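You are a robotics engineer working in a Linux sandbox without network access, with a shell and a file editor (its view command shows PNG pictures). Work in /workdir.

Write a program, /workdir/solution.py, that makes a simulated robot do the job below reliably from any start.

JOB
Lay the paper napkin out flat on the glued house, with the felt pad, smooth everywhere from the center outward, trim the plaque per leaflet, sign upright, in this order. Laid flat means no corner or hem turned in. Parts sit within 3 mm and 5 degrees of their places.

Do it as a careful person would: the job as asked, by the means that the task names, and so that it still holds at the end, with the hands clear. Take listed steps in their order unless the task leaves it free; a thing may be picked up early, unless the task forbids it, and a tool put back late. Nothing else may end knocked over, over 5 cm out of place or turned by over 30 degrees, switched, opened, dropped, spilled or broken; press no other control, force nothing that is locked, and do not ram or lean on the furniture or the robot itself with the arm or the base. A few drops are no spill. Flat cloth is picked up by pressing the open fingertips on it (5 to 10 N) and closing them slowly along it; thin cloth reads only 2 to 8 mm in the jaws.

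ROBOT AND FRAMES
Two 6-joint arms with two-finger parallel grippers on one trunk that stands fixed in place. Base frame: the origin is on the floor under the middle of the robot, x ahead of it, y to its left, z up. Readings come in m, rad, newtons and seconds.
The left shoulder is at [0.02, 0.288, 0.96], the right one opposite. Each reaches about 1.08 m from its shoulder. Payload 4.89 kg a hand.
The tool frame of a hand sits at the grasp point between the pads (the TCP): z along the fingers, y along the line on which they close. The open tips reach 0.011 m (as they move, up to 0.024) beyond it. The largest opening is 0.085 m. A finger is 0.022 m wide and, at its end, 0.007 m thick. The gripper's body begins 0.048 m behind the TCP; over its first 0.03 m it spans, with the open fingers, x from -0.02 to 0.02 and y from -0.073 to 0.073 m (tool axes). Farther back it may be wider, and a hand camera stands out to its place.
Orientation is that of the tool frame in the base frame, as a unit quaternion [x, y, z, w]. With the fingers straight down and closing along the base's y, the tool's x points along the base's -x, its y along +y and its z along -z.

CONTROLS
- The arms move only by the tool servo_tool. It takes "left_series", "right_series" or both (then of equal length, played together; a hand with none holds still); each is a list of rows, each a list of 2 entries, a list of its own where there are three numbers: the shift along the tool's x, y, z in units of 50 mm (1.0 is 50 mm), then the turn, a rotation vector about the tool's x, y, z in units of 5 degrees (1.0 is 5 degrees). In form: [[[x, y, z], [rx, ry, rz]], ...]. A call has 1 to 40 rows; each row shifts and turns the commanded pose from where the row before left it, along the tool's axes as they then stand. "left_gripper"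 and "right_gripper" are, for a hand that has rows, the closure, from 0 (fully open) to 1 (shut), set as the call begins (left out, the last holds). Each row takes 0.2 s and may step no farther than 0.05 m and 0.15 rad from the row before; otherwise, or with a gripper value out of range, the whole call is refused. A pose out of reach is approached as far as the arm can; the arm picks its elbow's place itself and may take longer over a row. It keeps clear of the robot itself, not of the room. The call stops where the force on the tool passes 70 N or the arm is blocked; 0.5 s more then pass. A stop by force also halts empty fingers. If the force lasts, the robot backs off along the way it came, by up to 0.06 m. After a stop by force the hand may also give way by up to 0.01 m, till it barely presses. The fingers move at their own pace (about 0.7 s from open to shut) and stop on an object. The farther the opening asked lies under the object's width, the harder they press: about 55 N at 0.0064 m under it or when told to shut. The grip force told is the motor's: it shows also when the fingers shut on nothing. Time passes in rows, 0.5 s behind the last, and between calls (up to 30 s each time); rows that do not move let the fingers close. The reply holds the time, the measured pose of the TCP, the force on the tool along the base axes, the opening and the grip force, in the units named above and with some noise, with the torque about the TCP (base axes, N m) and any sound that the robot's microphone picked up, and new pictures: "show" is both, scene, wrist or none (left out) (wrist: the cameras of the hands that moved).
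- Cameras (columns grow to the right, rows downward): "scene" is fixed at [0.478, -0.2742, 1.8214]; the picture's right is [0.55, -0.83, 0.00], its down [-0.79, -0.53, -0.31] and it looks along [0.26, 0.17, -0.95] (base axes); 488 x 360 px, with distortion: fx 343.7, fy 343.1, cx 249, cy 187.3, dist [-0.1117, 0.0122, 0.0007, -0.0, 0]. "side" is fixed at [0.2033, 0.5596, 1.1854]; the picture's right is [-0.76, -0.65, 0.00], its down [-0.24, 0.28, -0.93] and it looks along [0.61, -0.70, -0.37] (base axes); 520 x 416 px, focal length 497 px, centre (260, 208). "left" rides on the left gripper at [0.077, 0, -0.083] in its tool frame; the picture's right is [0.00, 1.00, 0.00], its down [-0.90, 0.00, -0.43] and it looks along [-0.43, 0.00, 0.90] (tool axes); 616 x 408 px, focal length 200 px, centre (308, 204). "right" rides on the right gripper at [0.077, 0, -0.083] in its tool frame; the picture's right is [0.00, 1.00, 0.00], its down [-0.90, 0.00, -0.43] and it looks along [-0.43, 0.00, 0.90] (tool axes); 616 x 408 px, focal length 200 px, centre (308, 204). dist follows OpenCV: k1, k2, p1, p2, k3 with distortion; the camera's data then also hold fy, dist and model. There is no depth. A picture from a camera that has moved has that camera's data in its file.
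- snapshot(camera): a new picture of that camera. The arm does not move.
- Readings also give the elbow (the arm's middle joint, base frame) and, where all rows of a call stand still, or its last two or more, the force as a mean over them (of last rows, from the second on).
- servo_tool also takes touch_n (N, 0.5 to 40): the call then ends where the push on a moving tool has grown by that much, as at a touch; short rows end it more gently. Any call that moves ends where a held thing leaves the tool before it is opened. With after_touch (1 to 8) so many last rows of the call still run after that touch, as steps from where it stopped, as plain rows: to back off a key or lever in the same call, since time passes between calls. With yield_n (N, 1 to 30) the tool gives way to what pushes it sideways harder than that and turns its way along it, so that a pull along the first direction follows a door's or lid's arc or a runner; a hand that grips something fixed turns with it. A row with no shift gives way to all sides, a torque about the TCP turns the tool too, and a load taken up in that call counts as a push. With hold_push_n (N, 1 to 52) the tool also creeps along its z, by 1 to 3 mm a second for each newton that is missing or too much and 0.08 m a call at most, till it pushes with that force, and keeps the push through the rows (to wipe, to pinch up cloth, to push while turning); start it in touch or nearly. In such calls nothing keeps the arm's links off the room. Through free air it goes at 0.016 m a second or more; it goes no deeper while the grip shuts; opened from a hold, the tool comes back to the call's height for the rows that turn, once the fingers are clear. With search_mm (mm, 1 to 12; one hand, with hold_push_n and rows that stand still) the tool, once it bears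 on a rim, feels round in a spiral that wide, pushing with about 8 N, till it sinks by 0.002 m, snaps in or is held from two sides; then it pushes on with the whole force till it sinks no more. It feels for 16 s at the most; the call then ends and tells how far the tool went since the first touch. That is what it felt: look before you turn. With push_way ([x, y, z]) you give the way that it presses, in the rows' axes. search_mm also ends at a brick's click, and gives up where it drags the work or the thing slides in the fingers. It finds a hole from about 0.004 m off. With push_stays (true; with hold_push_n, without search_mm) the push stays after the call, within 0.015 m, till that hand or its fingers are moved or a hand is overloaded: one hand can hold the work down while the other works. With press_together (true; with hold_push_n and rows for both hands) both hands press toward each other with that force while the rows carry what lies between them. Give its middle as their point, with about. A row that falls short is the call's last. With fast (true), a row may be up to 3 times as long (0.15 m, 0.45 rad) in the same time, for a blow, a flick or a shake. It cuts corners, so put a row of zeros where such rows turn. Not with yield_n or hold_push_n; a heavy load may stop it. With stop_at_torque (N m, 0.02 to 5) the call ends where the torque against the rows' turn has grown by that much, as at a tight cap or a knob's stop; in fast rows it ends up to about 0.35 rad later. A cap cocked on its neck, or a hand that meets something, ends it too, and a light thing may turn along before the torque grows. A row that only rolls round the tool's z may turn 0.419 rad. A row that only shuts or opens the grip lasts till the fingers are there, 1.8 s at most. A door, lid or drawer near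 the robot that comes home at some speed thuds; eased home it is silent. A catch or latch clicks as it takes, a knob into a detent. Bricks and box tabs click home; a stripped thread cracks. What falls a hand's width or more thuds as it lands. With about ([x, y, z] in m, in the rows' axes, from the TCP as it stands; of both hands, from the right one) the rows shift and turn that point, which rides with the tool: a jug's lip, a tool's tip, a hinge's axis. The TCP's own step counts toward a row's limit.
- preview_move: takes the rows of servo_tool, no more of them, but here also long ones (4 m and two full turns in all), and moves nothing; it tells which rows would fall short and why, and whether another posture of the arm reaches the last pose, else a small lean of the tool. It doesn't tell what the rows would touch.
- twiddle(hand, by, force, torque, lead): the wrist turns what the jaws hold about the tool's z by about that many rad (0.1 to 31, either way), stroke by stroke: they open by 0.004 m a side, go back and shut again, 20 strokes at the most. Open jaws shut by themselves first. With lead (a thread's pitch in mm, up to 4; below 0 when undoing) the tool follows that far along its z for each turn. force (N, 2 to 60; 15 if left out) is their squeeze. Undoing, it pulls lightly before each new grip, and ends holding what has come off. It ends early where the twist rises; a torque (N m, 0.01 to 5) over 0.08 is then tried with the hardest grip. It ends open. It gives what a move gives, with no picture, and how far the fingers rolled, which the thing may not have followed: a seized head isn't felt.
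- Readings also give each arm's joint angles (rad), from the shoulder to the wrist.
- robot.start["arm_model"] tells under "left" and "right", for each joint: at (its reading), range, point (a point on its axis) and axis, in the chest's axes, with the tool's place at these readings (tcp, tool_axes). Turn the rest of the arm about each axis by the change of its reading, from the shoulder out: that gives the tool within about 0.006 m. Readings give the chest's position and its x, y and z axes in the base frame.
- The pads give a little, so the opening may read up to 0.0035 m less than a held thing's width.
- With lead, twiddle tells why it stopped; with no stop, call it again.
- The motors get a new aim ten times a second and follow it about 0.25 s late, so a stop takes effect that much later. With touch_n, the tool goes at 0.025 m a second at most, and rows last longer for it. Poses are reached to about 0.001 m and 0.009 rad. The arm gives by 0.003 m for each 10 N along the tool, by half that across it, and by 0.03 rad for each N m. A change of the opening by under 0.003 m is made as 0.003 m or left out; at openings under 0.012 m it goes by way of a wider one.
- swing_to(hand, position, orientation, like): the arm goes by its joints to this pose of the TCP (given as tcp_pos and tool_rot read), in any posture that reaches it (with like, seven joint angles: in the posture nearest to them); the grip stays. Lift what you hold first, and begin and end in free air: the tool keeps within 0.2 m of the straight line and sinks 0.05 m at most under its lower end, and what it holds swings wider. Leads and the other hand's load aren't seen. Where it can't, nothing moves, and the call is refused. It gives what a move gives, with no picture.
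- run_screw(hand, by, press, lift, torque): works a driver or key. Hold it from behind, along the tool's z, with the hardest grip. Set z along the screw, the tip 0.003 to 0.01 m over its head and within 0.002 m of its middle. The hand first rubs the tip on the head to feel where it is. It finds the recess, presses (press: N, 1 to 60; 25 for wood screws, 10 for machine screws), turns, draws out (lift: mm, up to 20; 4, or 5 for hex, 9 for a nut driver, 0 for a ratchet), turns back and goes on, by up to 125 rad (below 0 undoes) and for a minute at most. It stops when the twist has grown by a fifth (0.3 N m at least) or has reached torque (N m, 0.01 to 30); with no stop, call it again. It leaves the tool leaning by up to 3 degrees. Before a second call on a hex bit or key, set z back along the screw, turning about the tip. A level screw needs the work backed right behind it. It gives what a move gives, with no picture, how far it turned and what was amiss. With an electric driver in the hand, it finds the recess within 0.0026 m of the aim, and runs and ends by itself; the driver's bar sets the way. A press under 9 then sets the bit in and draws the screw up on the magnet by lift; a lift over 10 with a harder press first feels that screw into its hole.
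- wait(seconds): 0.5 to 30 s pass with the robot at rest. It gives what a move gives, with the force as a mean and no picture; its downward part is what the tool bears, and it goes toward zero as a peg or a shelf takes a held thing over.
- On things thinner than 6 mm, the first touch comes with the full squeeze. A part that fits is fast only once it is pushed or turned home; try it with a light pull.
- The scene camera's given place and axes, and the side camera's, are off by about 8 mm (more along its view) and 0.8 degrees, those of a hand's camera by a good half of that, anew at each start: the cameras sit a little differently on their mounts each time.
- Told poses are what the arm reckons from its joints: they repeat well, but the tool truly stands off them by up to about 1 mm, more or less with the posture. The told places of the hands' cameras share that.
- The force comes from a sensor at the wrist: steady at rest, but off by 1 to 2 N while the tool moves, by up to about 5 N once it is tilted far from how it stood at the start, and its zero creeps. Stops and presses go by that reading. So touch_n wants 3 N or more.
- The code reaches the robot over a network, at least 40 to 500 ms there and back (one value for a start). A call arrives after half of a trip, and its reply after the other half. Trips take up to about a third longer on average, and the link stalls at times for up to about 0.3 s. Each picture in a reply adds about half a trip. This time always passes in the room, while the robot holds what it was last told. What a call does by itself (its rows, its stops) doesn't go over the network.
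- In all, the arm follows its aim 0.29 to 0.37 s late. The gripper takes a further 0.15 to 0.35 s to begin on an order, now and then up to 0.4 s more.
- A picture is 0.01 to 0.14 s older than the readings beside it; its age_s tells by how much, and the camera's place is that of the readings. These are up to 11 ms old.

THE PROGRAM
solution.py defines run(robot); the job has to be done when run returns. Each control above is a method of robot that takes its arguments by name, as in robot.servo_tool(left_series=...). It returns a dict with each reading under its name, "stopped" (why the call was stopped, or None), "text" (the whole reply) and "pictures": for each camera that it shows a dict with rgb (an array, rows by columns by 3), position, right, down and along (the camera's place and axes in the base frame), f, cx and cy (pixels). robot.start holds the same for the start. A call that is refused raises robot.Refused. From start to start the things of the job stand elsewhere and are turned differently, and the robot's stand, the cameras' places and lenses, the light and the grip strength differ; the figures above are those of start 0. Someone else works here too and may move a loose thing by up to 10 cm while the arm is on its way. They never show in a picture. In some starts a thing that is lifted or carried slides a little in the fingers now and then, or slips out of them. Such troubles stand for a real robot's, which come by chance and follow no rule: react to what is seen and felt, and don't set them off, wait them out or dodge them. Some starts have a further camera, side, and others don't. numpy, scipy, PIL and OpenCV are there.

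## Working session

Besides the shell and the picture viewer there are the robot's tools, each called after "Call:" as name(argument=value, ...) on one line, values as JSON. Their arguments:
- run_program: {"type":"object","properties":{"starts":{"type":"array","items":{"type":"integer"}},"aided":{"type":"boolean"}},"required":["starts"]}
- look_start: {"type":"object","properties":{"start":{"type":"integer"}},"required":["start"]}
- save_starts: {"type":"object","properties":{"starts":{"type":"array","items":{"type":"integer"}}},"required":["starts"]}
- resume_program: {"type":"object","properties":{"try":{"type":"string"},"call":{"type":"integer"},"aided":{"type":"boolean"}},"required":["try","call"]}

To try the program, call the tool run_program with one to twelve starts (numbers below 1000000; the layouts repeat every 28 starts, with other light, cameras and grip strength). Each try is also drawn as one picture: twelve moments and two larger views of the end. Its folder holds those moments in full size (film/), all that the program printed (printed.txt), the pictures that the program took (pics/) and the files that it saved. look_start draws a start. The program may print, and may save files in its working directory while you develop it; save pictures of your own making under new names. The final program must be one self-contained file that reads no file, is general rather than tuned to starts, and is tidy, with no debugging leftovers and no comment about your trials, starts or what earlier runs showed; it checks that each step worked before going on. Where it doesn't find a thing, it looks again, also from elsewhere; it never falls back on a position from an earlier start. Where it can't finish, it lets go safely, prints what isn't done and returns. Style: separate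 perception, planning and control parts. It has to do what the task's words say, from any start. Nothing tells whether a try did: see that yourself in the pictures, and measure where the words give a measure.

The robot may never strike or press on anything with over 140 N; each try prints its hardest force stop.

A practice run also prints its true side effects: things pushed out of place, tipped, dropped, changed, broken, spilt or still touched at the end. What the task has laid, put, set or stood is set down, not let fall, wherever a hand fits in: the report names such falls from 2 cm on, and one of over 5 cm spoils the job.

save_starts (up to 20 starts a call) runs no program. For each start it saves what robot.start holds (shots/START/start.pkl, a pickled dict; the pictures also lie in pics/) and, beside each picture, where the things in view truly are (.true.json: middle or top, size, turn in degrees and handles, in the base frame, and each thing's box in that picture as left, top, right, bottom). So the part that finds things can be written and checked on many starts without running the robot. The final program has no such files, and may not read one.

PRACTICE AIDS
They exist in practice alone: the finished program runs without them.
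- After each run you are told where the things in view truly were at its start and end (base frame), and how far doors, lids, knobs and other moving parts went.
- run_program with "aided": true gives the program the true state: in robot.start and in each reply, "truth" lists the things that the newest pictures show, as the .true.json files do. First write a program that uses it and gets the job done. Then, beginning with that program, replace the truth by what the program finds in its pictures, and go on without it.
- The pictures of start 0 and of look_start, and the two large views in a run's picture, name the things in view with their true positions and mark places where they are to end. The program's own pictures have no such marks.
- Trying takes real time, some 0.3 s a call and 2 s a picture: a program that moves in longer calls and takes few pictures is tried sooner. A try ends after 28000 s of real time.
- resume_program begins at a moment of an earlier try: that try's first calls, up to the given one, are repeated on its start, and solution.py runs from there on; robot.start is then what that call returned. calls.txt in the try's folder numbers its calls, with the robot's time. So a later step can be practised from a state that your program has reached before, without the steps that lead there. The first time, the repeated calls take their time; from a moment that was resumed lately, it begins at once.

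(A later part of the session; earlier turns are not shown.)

```bash
cd /workdir; cat src/d_kin.py src/e_plan.py
```

```text
# ======================================================================================
# Planning
# ======================================================================================

class Kinematics:
    """One arm in closed form: a waist, two long links in a plane, and a three-joint wrist."""

    def __init__(self, model, chest):
        points = np.array(model["point"]) + chest
        axes = np.array(model["axis"])
        tool = pose_of(np.array(model["tcp"]) + chest, np.array(model["tool_axes"]).T)
        self.shoulder = np.array([*points[0, :2], points[1, 2]])
        self.links = [np.linalg.norm(np.cross(points[j] - points[i], axes[1]))
                      for i, j in ((1, 3), (3, 4))]
        self.sideways = (points[6] - self.shoulder) @ axes[1]
        self.wrist_link = abs((points[6] - points[5]) @ axes[5])
        self.tool_length = (tool[:3, 3] - points[5]) @ tool[:3, 2]
        self.roll_limit = np.degrees(model["range"][6][1])

    def _wrist(self, position, pointing):
        """The wrist's centre, the axis of the long links' joints, and the axis between them."""
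        centre = position - self.tool_length * pointing
        x, y = centre[:2] - self.shoulder[:2]
        waist = np.arctan2(y, x) - np.arcsin(np.clip(self.sideways / np.hypot(x, y), -1, 1))
        hinge = np.array([-np.sin(waist), np.cos(waist), 0.0])
        return centre, hinge, unit(np.cross(pointing, hinge))

    def joints(self, pose):
        """The centres of the three wrist joints, from the tool inward."""
        centre, hinge, ahead = self._wrist(pose[:3, 3], pose[:3, 2])
        middle = centre - self.wrist_link * ahead
        return np.array([centre, middle, middle - self.sideways * hinge])

    def spare_reach(self, pose):
        return sum(self.links) - np.linalg.norm(self.joints(pose)[2] - self.shoulder)

    def roll(self, pose):
        """The last joint's angle from the middle of its range."""
        ahead = self._wrist(pose[:3, 3], pose[:3, 2])[2]
        return np.degrees(np.arctan2(ahead @ pose[:3, 1], -ahead @ pose[:3, 0]))

    def reaches(self, pose, spare=12 * MM):
        return self.spare_reach(pose) > spare and abs(self.roll(pose)) < self.roll_limit - 5

    def between(self, start, end, share):
        """A pose on the straight way from start to end that keeps the last joint in its range."""
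        position = start[:3, 3] + share * (end[:3, 3] - start[:3, 3])
        pointing = unit(start[:3, 2] + share * (end[:3, 2] - start[:3, 2]))
        roll = self.roll(start) + share * (self.roll(end) - self.roll(start))
        ahead = self._wrist(position, pointing)[2]
        x = -turned(np.radians(roll) * pointing) @ ahead
        return pose_of(position, np.column_stack([x, np.cross(pointing, x), pointing]))


@dataclass(eq=False)
class Thing:
    """A loose thing, where it was last seen, and where it was first picked up."""
    shape: Shape
    pose: np.ndarray
    origin: np.ndarray = None


@dataclass
class Bench:
    """What is known to be on the table."""
    plaque: dict          # its pose, as each hand has measured it
    loose: list
    clutter: np.ndarray   # points on top of other things
    inland: np.ndarray    # points of the table well away from its edges and from those things
    fitted: list = field(default_factory=list)
    drawn: np.ndarray = field(default_factory=lambda: np.zeros(2))  # how far the plaque has gone

    @property
    def assembly(self):
        """The plaque and what has been put on it, as (shape, place on the plaque)."""
        return [(BOARD, np.eye(4)), (HOUSE, np.eye(4)), *self.fitted]

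    def move_plaque(self, side, pose):
        """Takes over a hand's new measurement of the plaque for both hands."""
        self.drawn = self.drawn + (pose - self.plaque[side])[:2, 3]
        motion = pose @ inverse(self.plaque[side])
        self.plaque = {hand: motion @ old for hand, old in self.plaque.items()}

    def things(self, shape):
        return [thing for thing in self.loose if thing.shape is shape]

    def solids(self, side="left", but=None):
        """The plaque's pieces and then the loose things, as (shape, pose)."""
        return ([(shape, self.plaque[side] @ place) for shape, place in self.assembly]
                + [(thing.shape, thing.pose) for thing in self.loose if thing is not but])

    def tops(self, side="left", but=None):
        return np.vstack([transform(pose, shape.top) for shape, pose in self.solids(side, but)])

    def floor_at(self, point):
        """The height of the table, the board or the house, whichever is uppermost at a point."""
        spot = transform(inverse(self.plaque["left"]), [point])[:, :2]
        return TABLE + max(shape.height * (outline_distance(shape.outline, spot)[0] < 0)
                           for shape in (BOARD, HOUSE))


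LEANS = (0, -8, 8, -16, 16, -24, 24, -32, -40)
HOVER = 40 * MM
MAX_DRAW = 43 * MM  # the plaque is moved no farther than this
SPREAD = 68 * MM  # of the fingers that hold the napkin down
GATHER = 19 * MM  # the width of napkin that a pinch gathers
TWIST = 4         # by which the napkin turns as it is gathered
HANG = 160 * MM   # the height at which it hangs free
DRAG = polygon((-114, 120), (-114, 105), (-29, 18), (-4, 8))  # the pinch's way: along, above
PARKED = {"left": pose_of((0.48, 0.50, 1.10), hand_down(0)),
          "right": pose_of((0.48, -0.44, 1.10), hand_down(0))}


def gaps(boxes, pose, points, within=30 * MM):
    """How far the points that are near lie outside boxes given in the axes of a pose."""
    local = transform(inverse(pose), points)
    low, high = boxes[:, 0].min(0) - within, boxes[:, 1].max(0) + within
    local = local[((local > low) & (local < high)).all(1)]
    outside = np.maximum(boxes[:, None, 0] - local, local - boxes[:, None, 1])
    apart = np.linalg.norm(np.maximum(outside, 0), axis=2) + np.minimum(outside.max(2), 0)
    return np.append(apart.min(0), within)


def on_fingertips(spot, yaw, lean, opening):
    """The pose of a hand whose fingertips stand on a spot, on their lower edge if it leans."""
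    axes = hand_down(yaw, lean)
    return pose_of(spot - axes @ [11 * MM * np.sign(lean), 0, tip_reach(opening)], axes)


def camera_at(position, yaw, lean):
    """The pose of a hand that puts its camera in a position."""
    axes = hand_down(yaw, lean)
    return pose_of(np.array(position) - axes @ CAMERA, axes)


def viewpoint(arm, target, height, yaw=0.0, lean=0.0):
    """A pose in an arm's reach, leaning about as asked, from which its camera looks on a point."""
    for change in sorted(range(-40, 45, 5), key=abs):
        ahead = turned(np.radians(yaw) * UP)[:, 0] * np.tan(np.radians(lean + change + 8))
        pose = camera_at(target + height * (UP - ahead), yaw, lean + change)
        if arm.reaches(pose):
            return pose
    return None


@dataclass(eq=False)
class Grasp:
    """A hand's hold on a thing."""
    side: str
    thing: Thing
    grip: Grip
    tool: np.ndarray   # the tool's pose in the thing's axes
    width: float       # of the fingers as they hold it
    opening: float     # and as they come and go
    cost: float = 0.0
    light: bool = False  # an upright hand holds the pad loosely and bears on its rim, so it lies flat


@dataclass
class Aim:
    """Somewhere to bring a thing."""
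    pose: np.ndarray
    hands: tuple = HANDS
    cost: float = 0.0
    light: bool = False  # whether only a light grasp will do


def aims_at(shape, pose, **options):
    return [Aim(pose @ turn, **options) for turn in shape.turns]


def grasps_of(thing, side):
    """The ways in which a hand may hold a thing. Upright ones, and those that see well, cost least."""
    shape = thing.shape
    flips = (0, 180) if shape.symmetry % 2 else (0,)
    for grip, flip, lean, turn in itertools.product(GRIPS[shape], flips, LEANS, shape.turns):
        width = grip.width * MM
        tool = on_fingertips(grip.tips * MM * UP, grip.yaw + flip, lean, width)
        middle = transform(tool, (tip_reach(width) - 8 * MM) * UP)
        tool = turn @ shifted(tool, (np.array([grip.x, grip.y, 0]) * MM - middle) * (1 - UP))
        cost = grip.cost + (lean / 20) ** 2 + (lean > 0) * lean / 25 + abs(lean) / 40
        for play, extra in ((20 * MM, 0.0), (11 * MM, 0.5)):
            yield Grasp(side, thing, grip, tool, width, min(width + play, 84 * MM), cost + extra,
                        light=shape is PAD and lean == 0)


class Planner:
    """Chooses grasps, stopovers and routes that are in reach and keep the hands clear."""

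    def __init__(self, bench, kinematics):
        self.bench, self.kinematics = bench, kinematics

    def strain(self, grasp, pose, tops):
        """The cost of holding the thing in a pose and of coming straight down to it."""
        arm, boxes, tool = self.kinematics[grasp.side], hand_boxes(grasp.opening), pose @ grasp.tool
        if not arm.reaches(raised(tool, HOVER), 1 * MM if grasp.light else 9 * MM):
            return np.inf
        if np.linalg.norm(tool[:2, 3] - PARKED[other_hand(grasp.side)][:2, 3]) < 0.22:
            return np.inf
        crowding = 0.0
        tops = tops[tops[:, 2] > pose[2, 3] + (grasp.grip.tips - 1.5) * MM]
        for height in (0, 12 * MM, 25 * MM):
            known, other = (gaps(boxes, raised(tool, height), points)
                            for points in (tops, self.bench.clutter))
            if known.min() < 1.5 * MM:
                return np.inf
            crowding = max(crowding, (ramp(known, 8 * MM, 0) ** 2).sum() / 12
                           + (ramp(other, 12 * MM, 0) ** 2).sum() / 4)
        return crowding + np.interp(abs(arm.roll(tool)), [0, 150, 170], [0, 0.1, 1.1])

    def best_aim(self, grasp, aims, tops=None):
        """The cost and the aim that suit a grasp best."""
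        tops = self.bench.tops(grasp.side, grasp.thing) if tops is None else tops
        options = [(aim.cost + self.strain(grasp, aim.pose, tops), aim) for aim in aims
                   if grasp.side in aim.hands and (grasp.light or not aim.light)]
        return min(options, key=lambda option: option[0], default=(np.inf, None))

    def transfer(self, thing, aims, limit=np.inf):
        """The cost of the cheapest way to an aim in one grasp, and that grasp if there is one."""
        best = (limit, None)
        for side in HANDS if aims else ():
            tops = self.bench.tops(side, thing)
            for grasp in sorted(grasps_of(thing, side), key=lambda grasp: grasp.cost):
                if grasp.cost >= best[0]:
                    break
                cost = grasp.cost + self.strain(grasp, thing.pose, tops)
                if cost < best[0]:
                    cost += self.best_aim(grasp, aims, tops)[0]
                if cost < best[0]:
                    best = (cost, grasp)
        return best

    def free_spots(self, thing, count=3):
        """Roomy spots on the table that are near to both arms."""
        spots = self.bench.inland[::7]
        taken = cKDTree(np.vstack([self.bench.tops(but=thing), self.bench.clutter])[:, :2])
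        room = taken.query(spots)[0] - thing.shape.radius
        remoteness = np.max([np.linalg.norm(spots - arm.shoulder[:2], axis=1)
                             for arm in self.kinematics.values()], axis=0)
        costs = (3 * ramp(room, 35 * MM, 0) + 9 * (room < 8 * MM)
                 + 10 * np.maximum(remoteness - 0.85, 0))
        for _ in range(count):
            spot = spots[costs.argmin()]
            yield spot
            costs[np.linalg.norm(spots - spot, axis=1) < 0.1] = np.inf

    def resting_places(self, thing):
        """Aims on free parts of the table, turned in every way."""
        return [Aim(upright(*spot, TABLE, yaw))
                for spot in self.free_spots(thing) for yaw in range(0, 360, 45)]

    def stopovers(self, thing, aims):
        """Aims on the table from which the thing can be brought on to one of the given aims."""
        found, stood = [], thing.pose
        for place in self.resting_places(thing):
            thing.pose = place.pose
            cost, grasp = self.transfer(thing, aims, limit=12.0)
            if grasp:
                found.append(replace(place, cost=cost))
        thing.pose = stood
        return found

    def route(self, side, start, goal, opening, grasp=None):
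        """Poses that lead up, across and down, no higher than is needed to keep clear."""
        arm = self.kinematics[side]
        points = np.vstack([self.bench.tops(side, grasp and grasp.thing), self.bench.clutter])
        bodies = [(hand_boxes(opening), np.eye(4))]
        if grasp:
            corners = grasp.thing.shape.corners
            load = np.array([[corners.min(0) * (1 - UP), corners.max(0) + 0.1 * UP]])
            bodies.append((load, inverse(grasp.tool)))
        count = int(distance(start, goal) / 0.012 + abs(arm.roll(goal) - arm.roll(start)) / 8) + 2
        best = (-np.inf, [goal])
        for height in min(start[2, 3], goal[2, 3]) + np.arange(0, 0.2, 0.015):
            up, over = (raised(end, max(height - end[2, 3], 0)) for end in (start, goal))
            if min(arm.spare_reach(up), arm.spare_reach(over)) < -4 * MM:
                break
            gap = min(gaps(boxes, arm.between(up, over, share) @ place, points).min()
                      for share in np.linspace(0, 1, count) for boxes, place in bodies)
            if gap > best[0] + 1 * MM:
                best = (gap, [up, over, goal])
            if gap > 12 * MM:
                break
        return best[1]

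    def way_in(self, shape, place):
        """A small shift on the plaque that keeps a part off its neighbours while it is lowered."""
        rims = np.vstack([transform(pose, other.top) for other, pose in self.bench.assembly[1:]])
        rims = transform(inverse(place), rims)[:, :2]
        rims = rims[outline_distance(shape.outline, rims) < 12 * MM]

        def room(shift):
            apart = outline_distance(shape.outline, rims - shift @ place[:2, :2])
            return np.append(apart, 7 * MM).min() - 0.2 * np.linalg.norm(shift)
        return upright(*max(Area.around(np.zeros(2), 4 * MM, 2 * MM).points.reshape(-1, 2), key=room))

    def plaque_shift(self):
        """The least shift of the plaque that lets upright hands smooth all of the house, or None."""
        plan = Smoothing(self.bench, self.kinematics)
        shifts = Area((-0.06, -0.06), (0, 0.06), 2 * MM).points.reshape(-1, 2)
        lengths, spare = np.linalg.norm(shifts, axis=1), np.inf
        for side, arm in self.kinematics.items():
            for spot in (plan.CENTRE, *plan.rim(side)):
                out = (plan.pad_at(side, spot)[:3, 3] - arm.shoulder)[:2]
                nearer = np.linalg.norm(out) - np.linalg.norm(out + shifts, axis=1)
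                spare = np.minimum(spare, plan.spare_reach(side, spot) + nearer)
        others = np.vstack([self.bench.clutter, *(transform(thing.pose, thing.shape.top)
                                                  for thing in self.bench.loose)])
        rim = transform(self.bench.plaque["left"], along_outline(BOARD.outline, 3 * MM) @ np.eye(2, 3))
        room = cKDTree(others[:, :2]).query(rim[:, :2] + shifts[:, None], distance_upper_bound=0.03)[0].min(1)
        stay = lengths.argmin()
        costs = lengths + 20 * np.maximum(6 * MM - spare, 0) + 0.4 * np.maximum(22 * MM - room, 0)
        barred = ((room < min(9 * MM, room[stay]))
                  | (np.linalg.norm(shifts + self.bench.drawn, axis=1) > MAX_DRAW))
        best = np.where(barred, np.inf, costs).argmin()
        if spare[stay] > 1 * MM or barred[best] or spare[best] < spare[stay] + 3 * MM:
            return None
        return np.append(shifts[best], 0)

    def pull(self, shift):
        """A hand, and its pose where its shut fingers meet the far side of the house for a shift."""
        away, boxes = -unit(shift), hand_boxes(0)
        for lean, side in itertools.product(range(0, 44, 4), HANDS):
            plaque = self.bench.plaque[side]
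            house = transform(plaque, HOUSE.top)
            pose = on_fingertips(plaque[:3, 3] + (BOARD_TOP + PEG_HEIGHT + 3 * MM) * UP,
                                 heading(away), lean, 0)
            while gaps(boxes, pose, house).min() < 0:
                pose = shifted(pose, away * MM)
            if self.kinematics[side].reaches(shifted(pose, 12 * MM * away + HOVER * UP), 4 * MM):
                return side, pose
        raise Trouble("the plaque is out of reach")

    def pinch(self, napkin):
        """The grasp for the napkin, and the poses of the hand that draw it onto the house."""
        tips, options = tip_reach(GATHER) * UP, []
        for side, skew, lean in itertools.product(HANDS, (0, -8, 8, 180), range(-24, 25, 2)):
            tool = upright(0, PINCH.y * MM) @ pose_of(tips, hand_down(PINCH.yaw + skew))
            axes = hand_down(PINCH.yaw + skew - TWIST, lean)
            hand = pose_of(11 * MM * abs(axes[2, 0]) * UP - axes @ tips, axes)
            way = [self.bench.plaque[side] @ upright(2 * MM, (PINCH.y - 2) * MM + y, HOUSE_TOP + z) @ hand
                   for y, z in DRAG]
            arm = self.kinematics[side]
            if (arm.reaches(napkin.pose @ tool, 6 * MM) and arm.reaches(way[-1], 6 * MM)
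                    and arm.reaches(way[0], -np.inf)):
                cost = abs(lean) + (side == "right") + 20 * bool(skew)
                options.append((Grasp(side, napkin, PINCH, tool, PINCH.width * MM, GATHER, cost), way))
        if not options:
            raise Trouble("the napkin or the house is out of reach")
        grasp, way = min(options, key=lambda option: option[0].cost)
        lifted = raised(napkin.pose @ grasp.tool, TABLE + HANG - napkin.pose[2, 3])
        return grasp, [self.within_reach(grasp.side, pose, tips) for pose in (lifted, *way)]

    def within_reach(self, side, pose, pivot):
        """The pose, leaning away from the shoulder about a point of the tool as far as need be."""
        arm, pivot = self.kinematics[side], transform(pose, pivot)
        for lean in range(40):
            swing = leaning(pivot - arm.shoulder, lean)
            leant = pose_of(pivot - swing @ pivot, swing) @ pose
            if arm.spare_reach(leant) > 6 * MM:
                break
        return leant


class Smoothing:
    """Where the pad goes on the house. Each hand rubs the half on its side while the other holds."""
    CENTRE = np.array([0, -12]) * MM
    RIM = mirrored((43, -71), (43, 18), (0, 66))  # as far as the middle of the pad goes

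    def __init__(self, bench, kinematics):
        self.bench, self.kinematics = bench, kinematics
        self.yaw = 90 * round(-yaw_of(bench.plaque["left"]) / 90)

    def toward(self, side):
        """The direction on the house that points to the side of a hand."""
        return upright(yaw=self.yaw)[:2, 1] * (1 if side == "left" else -1)

    def pad_at(self, side, spot):
        return self.bench.plaque[side] @ upright(*spot, HOUSE_TOP + NAPKIN.height, self.yaw)

    def spare_reach(self, side, spot):
        grip = GRIPS[PAD][0]
        tool = on_fingertips(grip.tips * MM * UP, grip.yaw, 0, grip.width * MM)
        return self.kinematics[side].spare_reach(self.pad_at(side, spot) @ tool)

    def dabs(self, side):
        """A hand's spots in rings round the centre that pat the napkin down, the innermost first.

        The left hand goes first and takes all that it reaches.
        """
        ends = along_outline(self.RIM, 50 * MM) - self.CENTRE
        spots = self.CENTRE + sorted([0 * ends[0], *0.5 * ends, *0.92 * ends], key=np.linalg.norm)
        return [self.in_reach(side, spot) for spot in spots
                if (side == "left") == (self.spare_reach("left", spot) > min(1 * MM, self.spare_reach("right", spot)))]

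    def rim(self, side):
        """A hand's share of the rim, the spots that lie straight away from the holder first."""
        outward, ends = self.toward(side), []
        for end in along_outline(self.RIM, 30 * MM):
            aside = (end - self.CENTRE) @ outward
            nearer = self.spare_reach(side, end) > self.spare_reach(other_hand(side), end)
            if aside > 10 * MM or (aside >= -10 * MM and nearer):
                ends.append(end + max(6 * MM - aside, 0) * outward)
        return sorted(ends, key=lambda end: -unit(end - self.CENTRE) @ outward)

    def strokes(self, side):
        """The ends of a hand's strokes from the centre."""
        return [self.in_reach(side, end) for end in self.rim(side)]

    def in_reach(self, side, spot):
        """The spot, or the first on the way from it to the centre that a hand reaches."""
        way = np.linspace(spot, self.CENTRE, 60)
        return next((spot for spot in way if self.spare_reach(side, spot) > 1 * MM), self.CENTRE)

    def aims(self, side):
        return aims_at(PAD, self.pad_at(side, self.CENTRE), hands=(side,), light=True)

    def nudging(self, side):
        """The pose of an upright hand with its fingertips spread across the house at its centre."""
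        poses = [self.bench.plaque[side] @ on_fingertips(np.append(self.CENTRE, HOUSE_TOP), yaw, 0, SPREAD)
                 for yaw in (90, -90)]
        return min(poses, key=lambda pose: abs(self.kinematics[side].roll(pose)))

    def holding(self, side):
        """The pose of a hand that lies low on its own side, its spread fingertips on the napkin."""
        outward = self.toward(side)
        spot = np.array([0, -20 * MM]) + outward * (43 * MM if abs(outward[0]) > 0.5 else 46 * MM)
        return self.bench.plaque[side] @ on_fingertips(np.append(spot, HOUSE_TOP), heading(outward),
                                                       -62, SPREAD)
```

```bash
cd /workdir; cat src/f_arm.py src/g_work.py
```

```text
# ======================================================================================
# Control
# ======================================================================================

ROW_TIME = 0.2
STILL = [[0, 0, 0], [0, 0, 0]]


class Link:
    """The robot and its newest readings."""

    def __init__(self, robot):
        self.robot = robot
        self.readings = dict(robot.start)

    def servo(self, **arguments):
        try:
            reply = self.robot.servo_tool(**arguments)
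        except self.robot.Refused as refusal:
            raise Trouble(f"a move was refused: {refusal}") from refusal
        self.readings.update(reply)
        return reply["stopped"] or ""


class Arm:
    """Moves one hand and takes pictures with its camera."""

    def __init__(self, link, side):
        start = link.robot.start
        self.link, self.side = link, side
        self.kinematics = Kinematics(start["arm_model"][side], np.array(start["chest position"]))
        self.eye = Eye(inverse(self.pose) @ camera_pose(start["pictures"][side]))
        self.grasp = None

    def reading(self, name):
        return self.link.readings[f"{self.side}_{name}"]

    @property
    def pose(self):
        rotation = Rotation.from_quat(self.reading("tool_rot")).as_matrix()
        return pose_of(self.reading("tcp_pos"), rotation)

    @property
    def opening(self):
        return self.reading("width")

    @property
    def squeeze(self):
        return self.reading("finger_force")

    @property
    def holds(self):
        """Whether the fingers still press on something as wide as what they took."""
        width = self.grasp.width
        if self.grasp.light:
            return self.squeeze > 0.8 or self.opening > width - 0.25 * MM
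        return max(width - 6 * MM, 0.8 * MM) < self.opening < width + 6 * MM

    @property
    def holds_lightly(self):
        return self.opening < self.grasp.width + 0.8 * MM and self.squeeze < 9

    @property
    def load(self):
        """What is in the hand, as a list of (shape, pose)."""
        return [(self.grasp.thing.shape, self.pose @ inverse(self.grasp.tool))] if self.grasp else []

    def look(self):
        picture = self.link.robot.snapshot(camera=self.side)["pictures"][self.side]
        return View(picture, self.eye, self.opening)

    def rows_to(self, goal, speed):
        start = self.pose
        for count in itertools.count(int(distance(start, goal) / speed / ROW_TIME) + 1):
            poses = [self.kinematics.between(start, goal, k / count) for k in range(1, count + 1)]
            steps = [inverse(a) @ b for a, b in zip([start, *poses], poses)]
            if max(np.linalg.norm(turn_of(step)) for step in steps) < min(0.14, 0.06 + 0.6 * speed):
                return [[list(step[:3, 3] / 0.05), list(np.degrees(turn_of(step)) / 5)] for step in steps]

    def play(self, rows, opening=None, **options):
        """Runs the rows and tells whether they ended at a touch."""
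        if opening is not None:
            options[self.side + "_gripper"] = float(np.clip(1 - opening / FULL_OPENING, 0, 1))
        for first in range(0, len(rows), 40):
            stopped = self.link.servo(**{self.side + "_series": rows[first:first + 40]}, **options)
            if self.grasp and not self.holds:
                raise Slipped(f"the {self.grasp.thing.shape.name} slipped from the {self.side} hand")
            if "left the tool" in stopped:
                return False
            if stopped and not {"touch_n", "search_mm"} & set(options):
                raise Trouble(f"the {self.side} arm was stopped: {stopped}")
            if stopped:
                return True
        return False

    def move(self, goal, speed=0.2, opening=None, within=3 * MM):
        """Goes straight to a pose, and corrects what is left of the way if that is too much."""
        for attempt in range(3):
            there = distance(self.pose, goal) < within and angle_between(self.pose, goal) < 500 * within
            if there and (attempt or opening is None):
                return
            self.play(self.rows_to(goal, speed) + [STILL], opening)
        if distance(self.pose, goal) > 10 * MM:
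            raise Trouble(f"the {self.side} arm doesn't get where it is sent")

    def rise(self, height, speed=0.08):
        self.move(raised(self.pose, height), speed)

    def set_opening(self, opening):
        """Opens or shuts the fingers; they are told again if they were halted on their way."""
        for _ in range(4):
            self.play([STILL] * 5, opening)
            if not self.link.readings["stopped"]:
                break

    def close_gently(self, width):
        """Shuts the fingers on a thing of that width with about 2 N; tells whether that worked."""
        asked = width - 0.8 * MM
        for _ in range(6):
            self.set_opening(asked)
            note("gentle", "%.2f" % (asked / MM), self.opening, self.squeeze)
            if self.opening > width + 1 * MM:
                break
            if 1.0 < self.squeeze < 3.2:
                return True
            asked += 0.08 * MM * np.sign(self.squeeze - 2.0)
            self.set_opening(asked + 6 * MM)
        return False

    def feel_to(self, goal, force, speed=0.01):
        """Goes slowly toward a pose and tells whether something was touched on the way."""
        return self.play(self.rows_to(goal, speed), touch_n=force)

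    def press(self, force, seconds, **options):
        """Presses straight down."""
        self.press_along(force, [STILL] * round(seconds / ROW_TIME), **options)

    def press_along(self, force, rows, **options):
        self.play(rows, hold_push_n=force, push_way=list(-self.pose[2, :3]), **options)


SWEEP = (("left", 0.62, 0.42, 8), ("right", 0.62, -0.12, 8), ("right", 0.76, -0.30, -8),
         ("right", 0.62, -0.48, 8), ("left", 0.76, 0.24, -8), ("left", 0.62, 0.06, 8))
ROUND_VIEWS = ((0.26, 0, 10), (0.20, -90, -5), (0.17, 0, 0), (0.20, 75, 15), (0.24, 170, -15))
AWKWARD = 3.5  # the cost of a grasp from which a stopover is thought of


class Hands:
    """Finds things on the table, takes them and puts them down."""

    def __init__(self, robot):
        link = Link(robot)
        self.arms = {side: Arm(link, side) for side in HANDS}
        self.bench = self.planner = None

    # ---- Getting about

    def travel(self, arm, goal, opening=None, speed=0.2):
        widest = max(arm.opening, opening or 0)
        for pose in self.planner.route(arm.side, arm.pose, goal, widest, arm.grasp):
            upward = np.linalg.norm((pose - arm.pose)[:2, 3]) < 3 * MM
            arm.move(pose, min(speed, 0.1) if upward else speed, None if upward else opening)
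        if opening is not None and abs(arm.opening - opening) > 3 * MM:
            arm.set_opening(opening)

    def park(self, side):
        if distance(self.arms[side].pose, PARKED[side]) > 0.02:
            self.travel(self.arms[side], PARKED[side])

    def alone(self, side):
        """The arm of a side, with the other one out of its way."""
        self.park(other_hand(side))
        return self.arms[side]

    # ---- Looking

    def sweep(self, attempt):
        """Views of the whole table from high above it, from other places at each attempt."""
        views = []
        for side, x, y, lean in SWEEP:
            position = np.array([x, y, 1.13]) + attempt * np.array([-0.02, 0.05 * (-1) ** attempt, 0])
            self.arms[side].move(camera_at(position, 0, lean), opening=FULL_OPENING)
            views.append(self.arms[side].look())
        return views

    def survey(self):
        """Finds the plaque, learns from it how the cameras sit, and then finds everything else."""
        views, plaque = [], None
        kinematics = {side: arm.kinematics for side, arm in self.arms.items()}
        for attempt in range(3):
            views += self.sweep(attempt)
            plaque = plaque or self.measure_plaque(views)
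            found = find_things(views, plaque["left"]) if plaque else []
            if len(found) == len(LOOSE):
                known = [(BOARD, plaque["left"]), (HOUSE, plaque["left"]), *found]
                self.bench = Bench(plaque, [Thing(*item) for item in found],
                                   *survey_clutter(views, known, plaque["left"]))
                self.planner = Planner(self.bench, kinematics)
                note([(t.shape.name[:4], truth_error(t.shape, t.pose)) for t in self.bench.loose])
                return
        raise Trouble(f"{'not all of the kit' if plaque else 'no plaque'} was found")

    def measure_plaque(self, views):
        """The plaque's pose as each hand measures it, or None."""
        own = {side: [view for view in views if view.eye is arm.eye] for side, arm in self.arms.items()}
        for side, arm in self.arms.items():
            arm.eye.wood, arm.eye.error = table_tint(own[side]), np.eye(4)
        for house in sightings(HOUSE, views, WORKTOP, count=2):
            fits = {side: self.calibrate(self.arms[side], house.pose, own[side]) for side in HANDS}
            if all(fit.support > FOUND for fit in fits.values()):
                return {side: fit.pose for side, fit in fits.items()}
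        return None

    def calibrate(self, arm, plaque, far_views):
        """Looks at the plaque from all round, and fits both its pose and that of the camera."""
        views, arm.eye.error = [], np.eye(4)
        other = self.arms[other_hand(arm.side)]
        if abs(other.pose[1, 3]) < 0.4:
            other.move(PARKED[other.side])
        for height, yaw, lean in ROUND_VIEWS:
            yaw *= -1 if arm.side == "left" else 1
            pose = viewpoint(arm.kinematics, plaque[:3, 3] + HOUSE_TOP * UP, height, yaw, lean)
            if pose is not None:
                arm.move(pose)
                views.append(arm.look())
        house, board = (HOUSE, np.eye(4)), (BOARD, np.eye(4))
        fit = fit_pose([house], plaque, views, searches=(16, 8, 4, 2), calibrate=True)
        fit = fit_pose([house, board], fit.pose, views + far_views, searches=(4, 2, 2), calibrate=True)
        note("calib", arm.side, "%.2f" % fit.support, truth_error(HOUSE, fit.pose))
        return fit

    def look_on(self, point, height, side=None):
        """An arm and its view from above a point; the nearer arm unless one is asked for."""
        side = side or HANDS[int(point[1] < 0.04)]
        for side in (side, other_hand(side)):
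            pose = viewpoint(self.arms[side].kinematics, point, height)
            if pose is not None:
                arm = self.alone(side)
                self.travel(arm, pose, None if arm.grasp else FULL_OPENING)
                return arm, arm.look()
        raise Trouble("a spot is out of sight")

    def locate(self, thing, side=None):
        """Measures from near by where a thing lies, and gives that view. If need be it is sought."""
        for attempt in range(5):
            expected = thing.pose
            view = self.look_on(expected[:3, 3], 0.20 + 0.02 * attempt, side)[1]
            pose = find_again(thing.shape, [view], Area.around(expected[:3, 3], 0.16, 2 * MM),
                              self.bench.solids(but=thing))
            if pose is None:
                self.search(thing, attempt)
                side = None
                continue
            pose = nearest_turned([pose @ turn for turn in thing.shape.turns], expected)
            thing.pose = read_marking(thing.shape, pose, view)
            if distance(thing.pose, expected) < 40 * MM:
                return view
        raise Trouble(f"the {thing.shape.name} was not found")

    def search(self, thing, attempt):
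        """Looks all over the table for a thing that isn't where it was thought to be."""
        for side in HANDS:
            self.park(side)
        pose = find_again(thing.shape, self.sweep(attempt % 3), WORKTOP, self.bench.solids())
        if pose is not None:
            thing.pose = pose

    def still_there(self, arm, thing):
        """Whether the hand's camera shows the thing where it was. If so, it is measured anew."""
        view = arm.look()
        fit = fit_pose([(thing.shape, np.eye(4))], thing.pose, [view], searches=(10, 5, 2, 2))
        note("there", thing.shape.name, "%.2f" % fit.support, brief(inverse(thing.pose) @ fit.pose), truth_error(thing.shape, fit.pose))
        if fit.support < FOUND or distance(fit.pose, thing.pose) > 6 * MM:
            return False
        thing.pose = read_marking(DISC, fit.pose, view) if thing.shape is DISC else fit.pose
        return True

    def follow_plaque(self, side=None, height=0.21):
        """Measures the plaque anew from above it, for it slides easily. Gives its pose and the view."""
        for higher in (0, 0.03, -0.02, 0.06):
            top = self.bench.plaque["left"][:3, 3] + HOUSE_TOP * UP
            arm, view = self.look_on(top, height + higher, side)
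            expected = self.bench.plaque[arm.side]
            fit = find_plaque(self.bench.assembly, expected, view, arm.load)
            note("follow", arm.side, "%.2f" % fit.support, brief(inverse(expected) @ fit.pose), truth_error(HOUSE, fit.pose), napkin_truth())
            if fit.support > FOUND:
                self.bench.move_plaque(arm.side, fit.pose)
                if distance(fit.pose, expected) < 50 * MM:
                    return fit.pose, view
        raise Trouble("the plaque was lost from sight")

    # ---- Taking and putting down

    def persist(self, step, *arguments):
        """Does a step, and takes it up again when a thing slips."""
        for _ in range(5):
            try:
                return step(*arguments)
            except Slipped as mishap:
                print(f"{mishap}; trying again")
                note("SLIP", mishap)
                self.mind_losses()
        raise Trouble("things keep slipping")

    def mind_losses(self):
        """Notes where a thing has fallen from a hand, and brings that hand clear of it."""
        for arm in self.arms.values():
            if arm.grasp and not arm.holds:
                pose = arm.load[0][1]
                arm.grasp.thing.pose = upright(*pose[:2, 3], self.bench.floor_at(pose[:3, 3]), yaw_of(pose))
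                self.let_go(arm, arm.grasp)

    def fetch(self, thing, aims):
        """The arm that has a thing in a grasp that suits one of the aims, after stopovers if need be."""
        for _ in range(7):
            for arm in self.arms.values():
                if arm.grasp and self.planner.best_aim(arm.grasp, aims)[0] < AWKWARD:
                    return arm
                if arm.grasp:
                    self.set_down(arm, self.planner.stopovers(thing, aims))
            grasp = self.planner.transfer(thing, aims)[1]
            self.locate(thing, grasp and grasp.side)
            cost, direct = self.planner.transfer(thing, aims)
            stopovers = self.planner.stopovers(thing, aims) if cost > AWKWARD else []
            grasp = self.planner.transfer(thing, stopovers, limit=cost - 2.5)[1] or direct
            if not grasp:
                raise Trouble(f"there is no way to take the {thing.shape.name}")
            note("fetch", thing.shape.name, grasp.side, grasp.grip, "lean %.0f cost %.1f" % (np.degrees(np.arcsin(-grasp.tool[2, 0])), cost), "" if grasp is direct else "via")
            if self.take(grasp) and grasp is direct:
                return self.arms[grasp.side]
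        raise Trouble(f"the {thing.shape.name} could not be taken")

    def take(self, grasp):
        """Takes a thing and lifts it a little. False if it has moved or wasn't caught."""
        arm, thing = self.alone(grasp.side), grasp.thing
        above = thing.shape.height - grasp.grip.tips * MM + 12 * MM
        self.travel(arm, raised(thing.pose @ grasp.tool, above), grasp.opening, 0.15)
        if self.still_there(arm, thing):
            arm.move(raised(thing.pose @ grasp.tool, above - 6 * MM), 0.03)
            down = not arm.feel_to(thing.pose @ grasp.tool, 6, 0.025)
            if down and self.still_there(arm, thing) and self.grip(arm, grasp):
                if thing.origin is None:
                    thing.origin = thing.pose
                arm.rise(15 * MM, 0.05)
                self.check_hold(arm)
                return True
        self.let_go(arm, grasp)
        return False

    def grip(self, arm, grasp):
        """Shuts the fingers. In a light grasp they then have to come to rest on the pad's rim."""
        if not grasp.light:
            arm.set_opening(0)
        elif arm.close_gently(grasp.width):
            grasp.width = arm.opening
            arm.press(3, 1.6)
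        else:
            return False
        note("grip", arm.opening, arm.squeeze, feel(arm, grasp.thing.pose @ grasp.tool))
        grasp.tool = inverse(grasp.thing.pose) @ arm.pose
        arm.grasp = grasp
        return arm.holds and (arm.holds_lightly or not grasp.light)

    def check_hold(self, arm, view=None):
        """Measures how the thing sits in the fingers, from a new view unless one is given."""
        view, grasp = view or arm.look(), arm.grasp
        alike = [(shape, pose) for shape, pose in self.bench.solids(arm.side, but=grasp.thing)
                 if shape is grasp.thing.shape]
        fit = fit_held(grasp.thing.shape, view.tool @ inverse(grasp.tool), view, alike)
        note("  true", truth_error(grasp.thing.shape, fit.pose))
        if fit.support > FOUND:
            grasp.tool = inverse(fit.pose) @ view.tool

    def let_go(self, arm, grasp):
        arm.grasp = None
        arm.set_opening(min(grasp.opening, max(arm.opening, grasp.width) + 7 * MM))
        arm.rise(HOVER)

    def set_down(self, arm, aims):
        """Sets the thing in hand on the table, at the aim that suits its grasp best."""
        grasp = arm.grasp
        cost, aim = self.planner.best_aim(grasp, aims)
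        if cost == np.inf:
            raise Trouble(f"there is nowhere to put the {grasp.thing.shape.name}")
        self.travel(arm, raised(aim.pose @ grasp.tool, 15 * MM), speed=0.12)
        self.check_hold(arm)
        arm.move(raised(aim.pose @ grasp.tool, 6 * MM), 0.04)
        arm.feel_to(raised(aim.pose @ grasp.tool, -10 * MM), 4)
        grasp.thing.pose = aim.pose
        self.let_go(arm, grasp)

    def withdraw(self):
        """Lowers whatever is still held till it rests, lets it go, and brings both hands clear."""
        for arm in self.arms.values() if self.planner else ():
            grasp = arm.grasp
            with suppress(Trouble):
                if grasp and grasp.thing.shape is not NAPKIN:
                    self.set_down(arm, self.planner.resting_places(grasp.thing))
            with suppress(Trouble):
                if arm.grasp:
                    arm.grasp = None
                    arm.feel_to(raised(arm.pose, TABLE - arm.pose[2, 3]), 4, 0.025)
                    self.let_go(arm, grasp)
            with suppress(Trouble):
                self.park(arm.side)
```

```bash
cd /workdir; cat src/h_paper.py src/i_trim.py src/j_run.py; cat dev/debug.py
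```

```text
PAT = 5.5  # N, on the pad as it pats
RUB = 4    # N, on the pad as it strokes
HOLD = 6   # N, on the fingers that hold the napkin meanwhile


class Paperer:
    """Lays the napkin on the house and smooths it."""

    def __init__(self, hands):
        self.hands, self.bench, self.planner = hands, hands.bench, hands.planner
        self.plan = Smoothing(self.bench, self.planner.kinematics)
        (self.napkin,), (self.pad,) = self.bench.things(NAPKIN), self.bench.things(PAD)
        self.print = None
        self.lies = np.eye(4)  # the napkin's pose on the house
        self.flat = False

    def lies_within(self, offset, turn):
        """Whether the napkin is flat, and its centre and its turn are that near to the house's."""
        centre = upright(*self.plan.CENTRE)
        return (self.flat and distance(self.lies @ centre, centre) < offset
                and abs(yaw_of(self.lies)) < turn)

    def inspect(self, side=None):
        """Measures how the napkin lies on the house, from a second place if it looks creased."""
        for height in (0.21, 0.24):
            plaque, view = self.hands.follow_plaque(side, height)
            top = raised(plaque, HOUSE_TOP)
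            fit = self.print.find(view, top)
            self.napkin.pose, self.lies = fit.pose, inverse(top) @ fit.pose
            self.flat = fit.support > 0.5 and self.print.flaw(view, fit.pose) < 0.7
            note("PRINT", "%.2f flaw %.2f" % (fit.support, self.print.flaw(view, fit.pose)), brief(self.lies))
            if self.flat:
                break
        return fit.support > 0.35

    # ---- Laying

    def lay(self):
        """Lays the napkin, and lays it anew if it comes to lie askew or creased."""
        for _ in range(4):
            self.draw_in()
            side = self.hands.persist(self.spread)
            self.bench.loose.remove(self.napkin)
            if not self.inspect(side):
                self.bench.loose.append(self.napkin)
            elif self.lies_within(15 * MM, 12):
                self.draw_in()
                self.true_up(side)
                if self.lies_within(8 * MM, 8):
                    return
        raise Trouble("the napkin doesn't come to lie flat on the house")

    def draw_in(self):
        """Draws the plaque a little nearer if upright hands don't reach all of the house."""
        for _ in range(3):
            shift = self.planner.plaque_shift()
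            if shift is None:
                return
            side, touching = self.planner.pull(shift)
            arm, clear = self.hands.alone(side), -12 * MM * unit(shift)
            self.hands.travel(arm, raised(shifted(touching, clear), HOVER), opening=0.0)
            if not arm.feel_to(shifted(touching, clear), 4, 0.025):
                arm.feel_to(shifted(touching, shift), 25, 0.015)
                note("draw", shift / MM, feel(arm, shifted(touching, shift)))
                arm.move(shifted(arm.pose, clear / 2), 0.03)
            arm.rise(HOVER)
            self.hands.follow_plaque(side)

    def spread(self):
        """Lifts the napkin by its tip and draws it over the house. Gives the side that did it."""
        grasp, (lifted, *way) = self.pick_up()
        arm = self.hands.arms[grasp.side]
        for pose, speed in zip((lifted, *way[:-1]), (0.1, 0.1, 0.05, 0.05)):
            arm.move(pose, speed)
        arm.move(way[-1], 0.05, within=0.7 * MM)
        arm.feel_to(raised(way[-1], -18 * MM), 3)
        arm.press(4, 0.6)
        arm.grasp = None
        for opening in (GATHER / 2, GATHER):
            arm.press(4, 0.6, opening=opening)
        arm.rise(HOVER, 0.05)
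        return arm.side

    def pick_up(self):
        """Pinches the napkin, wherever it lies. Gives the grasp and the way onto the house."""
        for _ in range(5):
            on_table = self.napkin in self.bench.loose
            if on_table:
                view = self.hands.locate(self.napkin, "left")
                self.print = self.print or Print(view, self.napkin.pose)
            grasp, way = self.planner.pinch(self.napkin)
            if self.pinch(self.hands.alone(grasp.side), grasp, on_table):
                if not on_table:
                    self.bench.loose.append(self.napkin)
                return grasp, way
        raise Trouble("the napkin could not be picked up")

    def pinch(self, arm, grasp, on_table):
        """Gathers a fold of the napkin between the fingertips; tells whether they have it."""
        self.hands.travel(arm, raised(self.napkin.pose @ grasp.tool, 45 * MM), GATHER, 0.15)
        for height in (9 * MM, 6 * MM):
            if on_table and not self.hands.still_there(arm, self.napkin):
                arm.rise(HOVER)
                return False
            arm.move(raised(self.napkin.pose @ grasp.tool, height), 0.05, within=0.7 * MM)
        arm.feel_to(raised(self.napkin.pose @ grasp.tool, -10 * MM), 3)
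        arm.press(5, 1.2)
        for opening in (GATHER * 2 / 3, GATHER / 3, 0):
            arm.press(5, 0.6, opening=opening)
        arm.grasp = grasp
        note("pinch", arm.side, arm.opening, feel(arm, self.napkin.pose @ grasp.tool))
        if not arm.holds:
            self.hands.let_go(arm, grasp)
        return arm.grasp is not None

    def true_up(self, side):
        """Slides the napkin with two fingertips if it is plainly off the house."""
        for _ in range(3):
            if self.lies_within(6 * MM, 6) or not self.flat:
                return
            arm, plaque, end = self.hands.alone(side), self.bench.plaque[side], self.plan.nudging(side)
            start = plaque @ self.lies @ inverse(plaque) @ end
            self.lay_fingers(arm, start)
            arm.press(RUB, 0.8)
            arm.press_along(RUB, arm.rows_to(end @ inverse(start) @ arm.pose, 0.004) + [STILL] * 2)
            note("shift", feel(arm, end))
            arm.rise(HOVER, 0.05)
            self.inspect(side)

    def lay_fingers(self, arm, pose):
        """Sets the spread fingertips on the napkin."""
        self.hands.travel(arm, raised(pose, HOVER), SPREAD, 0.15)
        arm.move(raised(pose, 7 * MM), 0.05, within=1 * MM)
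        if not arm.feel_to(raised(pose, -10 * MM), 3):
            raise Trouble("the fingers don't meet the house")

    # ---- Smoothing

    def smooth(self):
        """Pats the napkin down, rubs each half from the centre outward, and puts the pad back."""
        for side in HANDS:
            self.hands.persist(self.smooth_half, side, self.plan.dabs(side), self.plan.strokes(side))
        self.hands.persist(self.put_pad_back)
        self.inspect("left")
        if not self.lies_within(10 * MM, 10):
            print("The napkin doesn't look quite flat and in place after smoothing.")

    def smooth_half(self, side, dabs, strokes):
        """One hand's turn with the pad. Spots are struck off the two lists as they are done."""
        arm = self.hands.fetch(self.pad, self.plan.aims(side))
        self.bring_over(arm)
        self.pat(arm, dabs)
        self.rub(arm, strokes)
        note("half", peek(1))

    def put_pad_back(self):
        aims = [Aim(self.pad.origin)]
        self.hands.set_down(self.hands.fetch(self.pad, aims), aims)

    def hand_at(self, arm, spot):
        """The pose of the hand when the pad in it rests on a spot of the house."""
        pad = self.plan.pad_at(arm.side, spot)
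        return nearest_turned([pad @ turn @ arm.grasp.tool for turn in PAD.turns],
                              pose_of(rotation=hand_down(0)))

    def bring_over(self, arm):
        self.hands.travel(arm, raised(self.hand_at(arm, self.plan.CENTRE), HOVER), speed=0.12)
        self.hands.check_hold(arm)

    def touch_down(self, arm, pose, hop, force):
        """Comes down on the napkin from a little above, and makes sure that the pad isn't wedged."""
        arm.move(raised(pose, hop), 0.1)
        arm.move(raised(pose, 3 * MM), 0.05)
        arm.press(force, 1.4)
        if not arm.holds_lightly:
            arm.grasp.light = False
            arm.rise(hop)
            raise Slipped("the felt pad has jammed in the fingers")

    def pat(self, arm, spots):
        while spots:
            self.touch_down(arm, self.hand_at(arm, spots[0]), 20 * MM, PAT)
            note("dab", spots[0] / MM, feel(arm, self.hand_at(arm, spots[0])), arm.squeeze, peek(len(spots) % 5 == 1))
            spots.pop(0)
            arm.rise(20 * MM)

    def rub(self, arm, ends):
        """Strokes from the centre to each end while the other hand keeps the napkin from sliding."""
        holder = self.hands.arms[other_hand(arm.side)]
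        aside = raised(self.hand_at(arm, self.plan.CENTRE + 0.07 * self.plan.toward(arm.side)), HOVER)
        arm.move(aside, 0.1)
        try:
            self.lay_fingers(holder, self.plan.holding(holder.side))
            holder.press(HOLD, 1.0, push_stays=True)
            while ends:
                self.stroke(arm, ends[0])
                note("stroke", ends[0] / MM, np.array(holder.reading("ft_force")), peek(len(ends) % 2))
                ends.pop(0)
            arm.move(aside, 0.1)
        finally:
            holder.rise(HOVER, 0.05)
            self.hands.park(holder.side)

    def stroke(self, arm, end):
        for _ in range(3):
            start, finish = self.hand_at(arm, self.plan.CENTRE), self.hand_at(arm, end)
            self.touch_down(arm, start, 15 * MM, RUB)
            goal = shifted(arm.pose, (finish - arm.pose)[:3, 3] * (1 - UP))
            arm.press_along(RUB, arm.rows_to(goal, 0.022))
            short = distance(arm.pose, goal)
            note("   ", feel(arm, finish), arm.squeeze)
            arm.rise(15 * MM)
            if short < 8 * MM:
                return
        raise Trouble("a stroke of the pad doesn't get to the rim")


class Trimmer:
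    """Pushes the trimmings onto their pegs."""

    def __init__(self, hands):
        self.hands, self.bench, self.planner = hands, hands.bench, hands.planner

    def aims(self, shape, place, side="left"):
        return aims_at(shape, self.bench.plaque[side] @ place)

    def fit(self, shape, place):
        """Puts the handiest part of a shape in a place, and looks whether it sits there."""
        aims = self.aims(shape, place)
        thing = min(self.bench.things(shape), key=lambda thing: self.planner.transfer(thing, aims)[0])
        for _ in range(3):
            side = self.hands.persist(self.push_on, thing, place)
            if side and self.sits(shape, place, side):
                self.bench.loose.remove(thing)
                self.bench.fitted.append((shape, place))
                return
        raise Trouble(f"the {shape.name} doesn't go into its place")

    def sits(self, shape, place, side):
        """Whether a part is seen in its place, from one height or another."""
        for height in (0.21, 0.17):
            plaque, view = self.hands.follow_plaque(side, height)
            fit = fit_pose([(shape, np.eye(4))], plaque @ place, [view], searches=(6, 4, 2, 2))
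            pose = read_marking(SIGN, fit.pose, view) if shape is SIGN else fit.pose
            note("FITTED", shape.name, "%.2f" % fit.support, brief(inverse(plaque @ place) @ pose), truth_place(shape, place))
            if (fit.support > FOUND and distance(pose, plaque @ place) < 3 * MM
                    and angle_between(pose, plaque @ place) < 5):
                return True
        return False

    def push_on(self, thing, place):
        """Gives the side of the hand that got the part home; else it is laid aside for a new grasp."""
        arm = self.hands.fetch(thing, self.aims(thing.shape, place))
        for _ in range(2):
            if self.insert(arm, place):
                thing.pose = self.bench.plaque[arm.side] @ place
                self.hands.let_go(arm, arm.grasp)
                return arm.side
            arm.rise(HOVER, 0.04)
            self.hands.check_hold(arm, self.hands.follow_plaque(arm.side)[1])
        self.hands.set_down(arm, self.planner.stopovers(thing, self.aims(thing.shape, place)))
        return None

    def seat(self, arm, place, planned):
        """The pose of the hand when the part in it is in a place, turned about as planned."""
        aims = self.aims(arm.grasp.thing.shape, place, arm.side)
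        return nearest_turned([aim.pose for aim in aims], planned) @ arm.grasp.tool

    def approach(self, arm, place):
        """Brings the part in hand over its place. Gives the hand's poses at the place and beside it."""
        shape = arm.grasp.thing.shape
        beside = self.planner.way_in(shape, place) @ place
        for _ in range(3):
            cost, aim = self.planner.best_aim(arm.grasp, self.aims(shape, place, arm.side))
            if cost == np.inf:
                return None
            self.hands.travel(arm, raised(self.seat(arm, beside, aim.pose), HOVER), speed=0.12)
            view, plaque = arm.look(), self.bench.plaque[arm.side]
            self.hands.check_hold(arm, view)
            fit = fit_pose(self.bench.assembly, plaque, [view], searches=(8, 4, 2, 2), blockers=arm.load)
            note("near", "%.2f" % fit.support, brief(inverse(plaque) @ fit.pose))
            if fit.support > 0.3 and distance(fit.pose, plaque) < 4 * MM:
                break
            self.hands.follow_plaque(arm.side)
        return self.seat(arm, place, aim.pose), self.seat(arm, beside, aim.pose)

    def insert(self, arm, place):
        """Lowers the part in hand onto its pegs and presses it home; tells whether it went."""
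        poses = self.approach(arm, place)
        if not poses:
            return False
        seat, beside = poses
        arm.move(raised(beside, HOVER - 4 * MM), 0.03, within=1 * MM)
        if arm.feel_to(raised(beside, 17 * MM), 4, 0.012):
            note("bump", feel(arm, seat))
            return False
        arm.move(raised(seat, 16 * MM), 0.02, within=0.5 * MM)
        arm.feel_to(seat, 4)
        note("touch", feel(arm, seat))
        for search, slack in (({}, 3 * MM), ({"search_mm": 4}, 5.5 * MM)):
            arm.press(12, 1.6, **search)
            note("press", search, feel(arm, seat))
            if arm.pose[2, 3] < seat[2, 3] + slack:
                arm.press(3, 1.0)
                return True
        return False


def run(robot):
    """Does the steps of the job in their order, and tells which are left if one of them fails."""
    hands = Hands(robot)
    left = ["laying the napkin", "smoothing it", *(f"fitting the {shape.name}" for shape, _ in PLACES)]
    try:
        hands.survey()
        paperer, trimmer = Paperer(hands), Trimmer(hands)
        steps = [paperer.lay, paperer.smooth, *(partial(trimmer.fit, *place) for place in PLACES)]
        for step in steps:
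            step()
            left.pop(0)
    except Trouble as trouble:
        print(f"Stopped: {trouble}. Not done: {', '.join(left)}.")
        note("TROUBLE", trouble)
    else:
        print("The napkin is laid and smoothed, and the plaque is trimmed.")
    hands.withdraw()
import pickle
np.set_printoptions(precision=1,suppress=True,linewidth=200)
SPY=[0]; TRUTH={}; LOG=[]; CLOCK=[0]; NOTES=open('notes.txt','w')
NAMES={'chimney':CHIMNEY,'roof slat':SLAT,'flat tree':TREE,'star':STAR,'snowflake disc':DISC,'noel sign':SIGN,'felt pad':PAD,'plaque':HOUSE,'paper napkin':NAPKIN}
def note(*a): print('%4.0f p%d'%(CLOCK[0],len(LOG)),*a,file=NOTES,flush=True)
def brief(d): return '(%.1f %.1f %.1f | %.1f %.1f %.1f)'%(*d[:3,3]*1e3,*np.degrees(turn_of(d)))
def truth_pose(t):
    sh=NAMES[t['name']]
    if sh is NAPKIN:
        C=np.array(t['own_corners']); d=C[1]+C[2]-C[0]-C[3]; yaw=np.degrees(np.arctan2(d[1],d[0]))
        return upright(*C[:,:2].mean(0),C[:,2].min(),yaw)@upright(0,0.030)
    off=(sh.outline.max(0)+sh.outline.min(0))/2 if sh is not HOUSE else np.zeros(2)
    return upright(*t['centre'][:2],t['foot_top_z'][0],t['yaw'])@upright(*-off)
def truth_error(shape,pose):
    T=[t for t in TRUTH.get('now',[]) if NAMES.get(t['name']) is shape]
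    if not T: return ''
    t=min(T,key=lambda t:distance(truth_pose(t),pose)); d=inverse(truth_pose(t))@pose; per=360/shape.symmetry
    return '[%.1f %.1f %.1f yaw%.1f tilt%s]'%(*(pose-truth_pose(t))[:3,3]*1e3,(yaw_of(d)+per/2)%per-per/2,t.get('tilt'))
def truth_place(shape,place):
    return truth_error(shape,truth_pose(TRUTH['plaque'])@place) if 'plaque' in TRUTH else ''
def napkin_truth():
    T=[t for t in TRUTH.get('now',[]) if t['name']=='paper napkin']
    if not T or 'plaque' not in TRUTH: return ''
    t=T[0]; P=truth_pose(TRUTH['plaque']); Q=transform(inverse(P),t['own_corners'])*1e3; d=inverse(P)@truth_pose(t)
    return 'nap d%s rot%.0f L%s z%s top%.0f open%s'%(d[:2,3]*1e3,yaw_of(d),np.round(np.linalg.norm(Q-np.roll(Q,-1,0),axis=1)-108).astype(int),np.round(Q[:,2]-38).astype(int),t['top_z']*1e3-778,t['lies_open'])
def feel(arm,seat):
    r=arm.link.readings; snd=[l for l in r['text'].split('\n') if 'sound' in l or 'click' in l or 'heard' in l]
    return '%s rot%.1f F%s %s'%((arm.pose-seat)[:3,3]*1e3,angle_between(arm.pose,seat),np.array(arm.reading('ft_force')),snd or '')
class Spy:
    def __init__(s,r): SPY[0]=s; s.r=r; s.start=r.start; s.Refused=r.Refused; s.see(r.start)
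    def see(s,r):
        if r.get('truth'):
            TRUTH['now']=r['truth']
            for t in r['truth']:
                if t['name']=='plaque': TRUTH['plaque']=t
        CLOCK[0]=r.get('clock',CLOCK[0]); return r
    def snapshot(s,**k): return s.see(s.r.snapshot(**k))
    def servo_tool(s,**k):
        r=s.see(s.r.servo_tool(**k))
        if r['stopped'] and 'as much as' not in r['stopped']: note('STOP',r['stopped'])
        if 'thud' in r['text']: note('THUD')
        return r
_look=Arm.look
def look(self):
    v=_look(self); LOG.append(dict(side=self.side,rgb=cv2.imencode('.png',v.rgb.astype(np.uint8))[1],told=v.told,f=v.focal,c=v.centre,opening=v.opening,truth=(TRUTH.get('now') or [])+[TRUTH['plaque']]*('plaque' in TRUTH),eye=self.eye.__dict__,
        held=self.grasp and (self.grasp.thing.shape.name,self.grasp.tool.copy()))); return v
Arm.look=look
_run=run
def run(robot):
    try: _run(Spy(robot))
    finally: pickle.dump(LOG,open('log.pkl','wb'))
def peek(do):
    if not do: return ''
    for cam in ('scene','left','right'):
        SPY[0].snapshot(camera=cam); s=napkin_truth()
        if s: return s
    return ''
```

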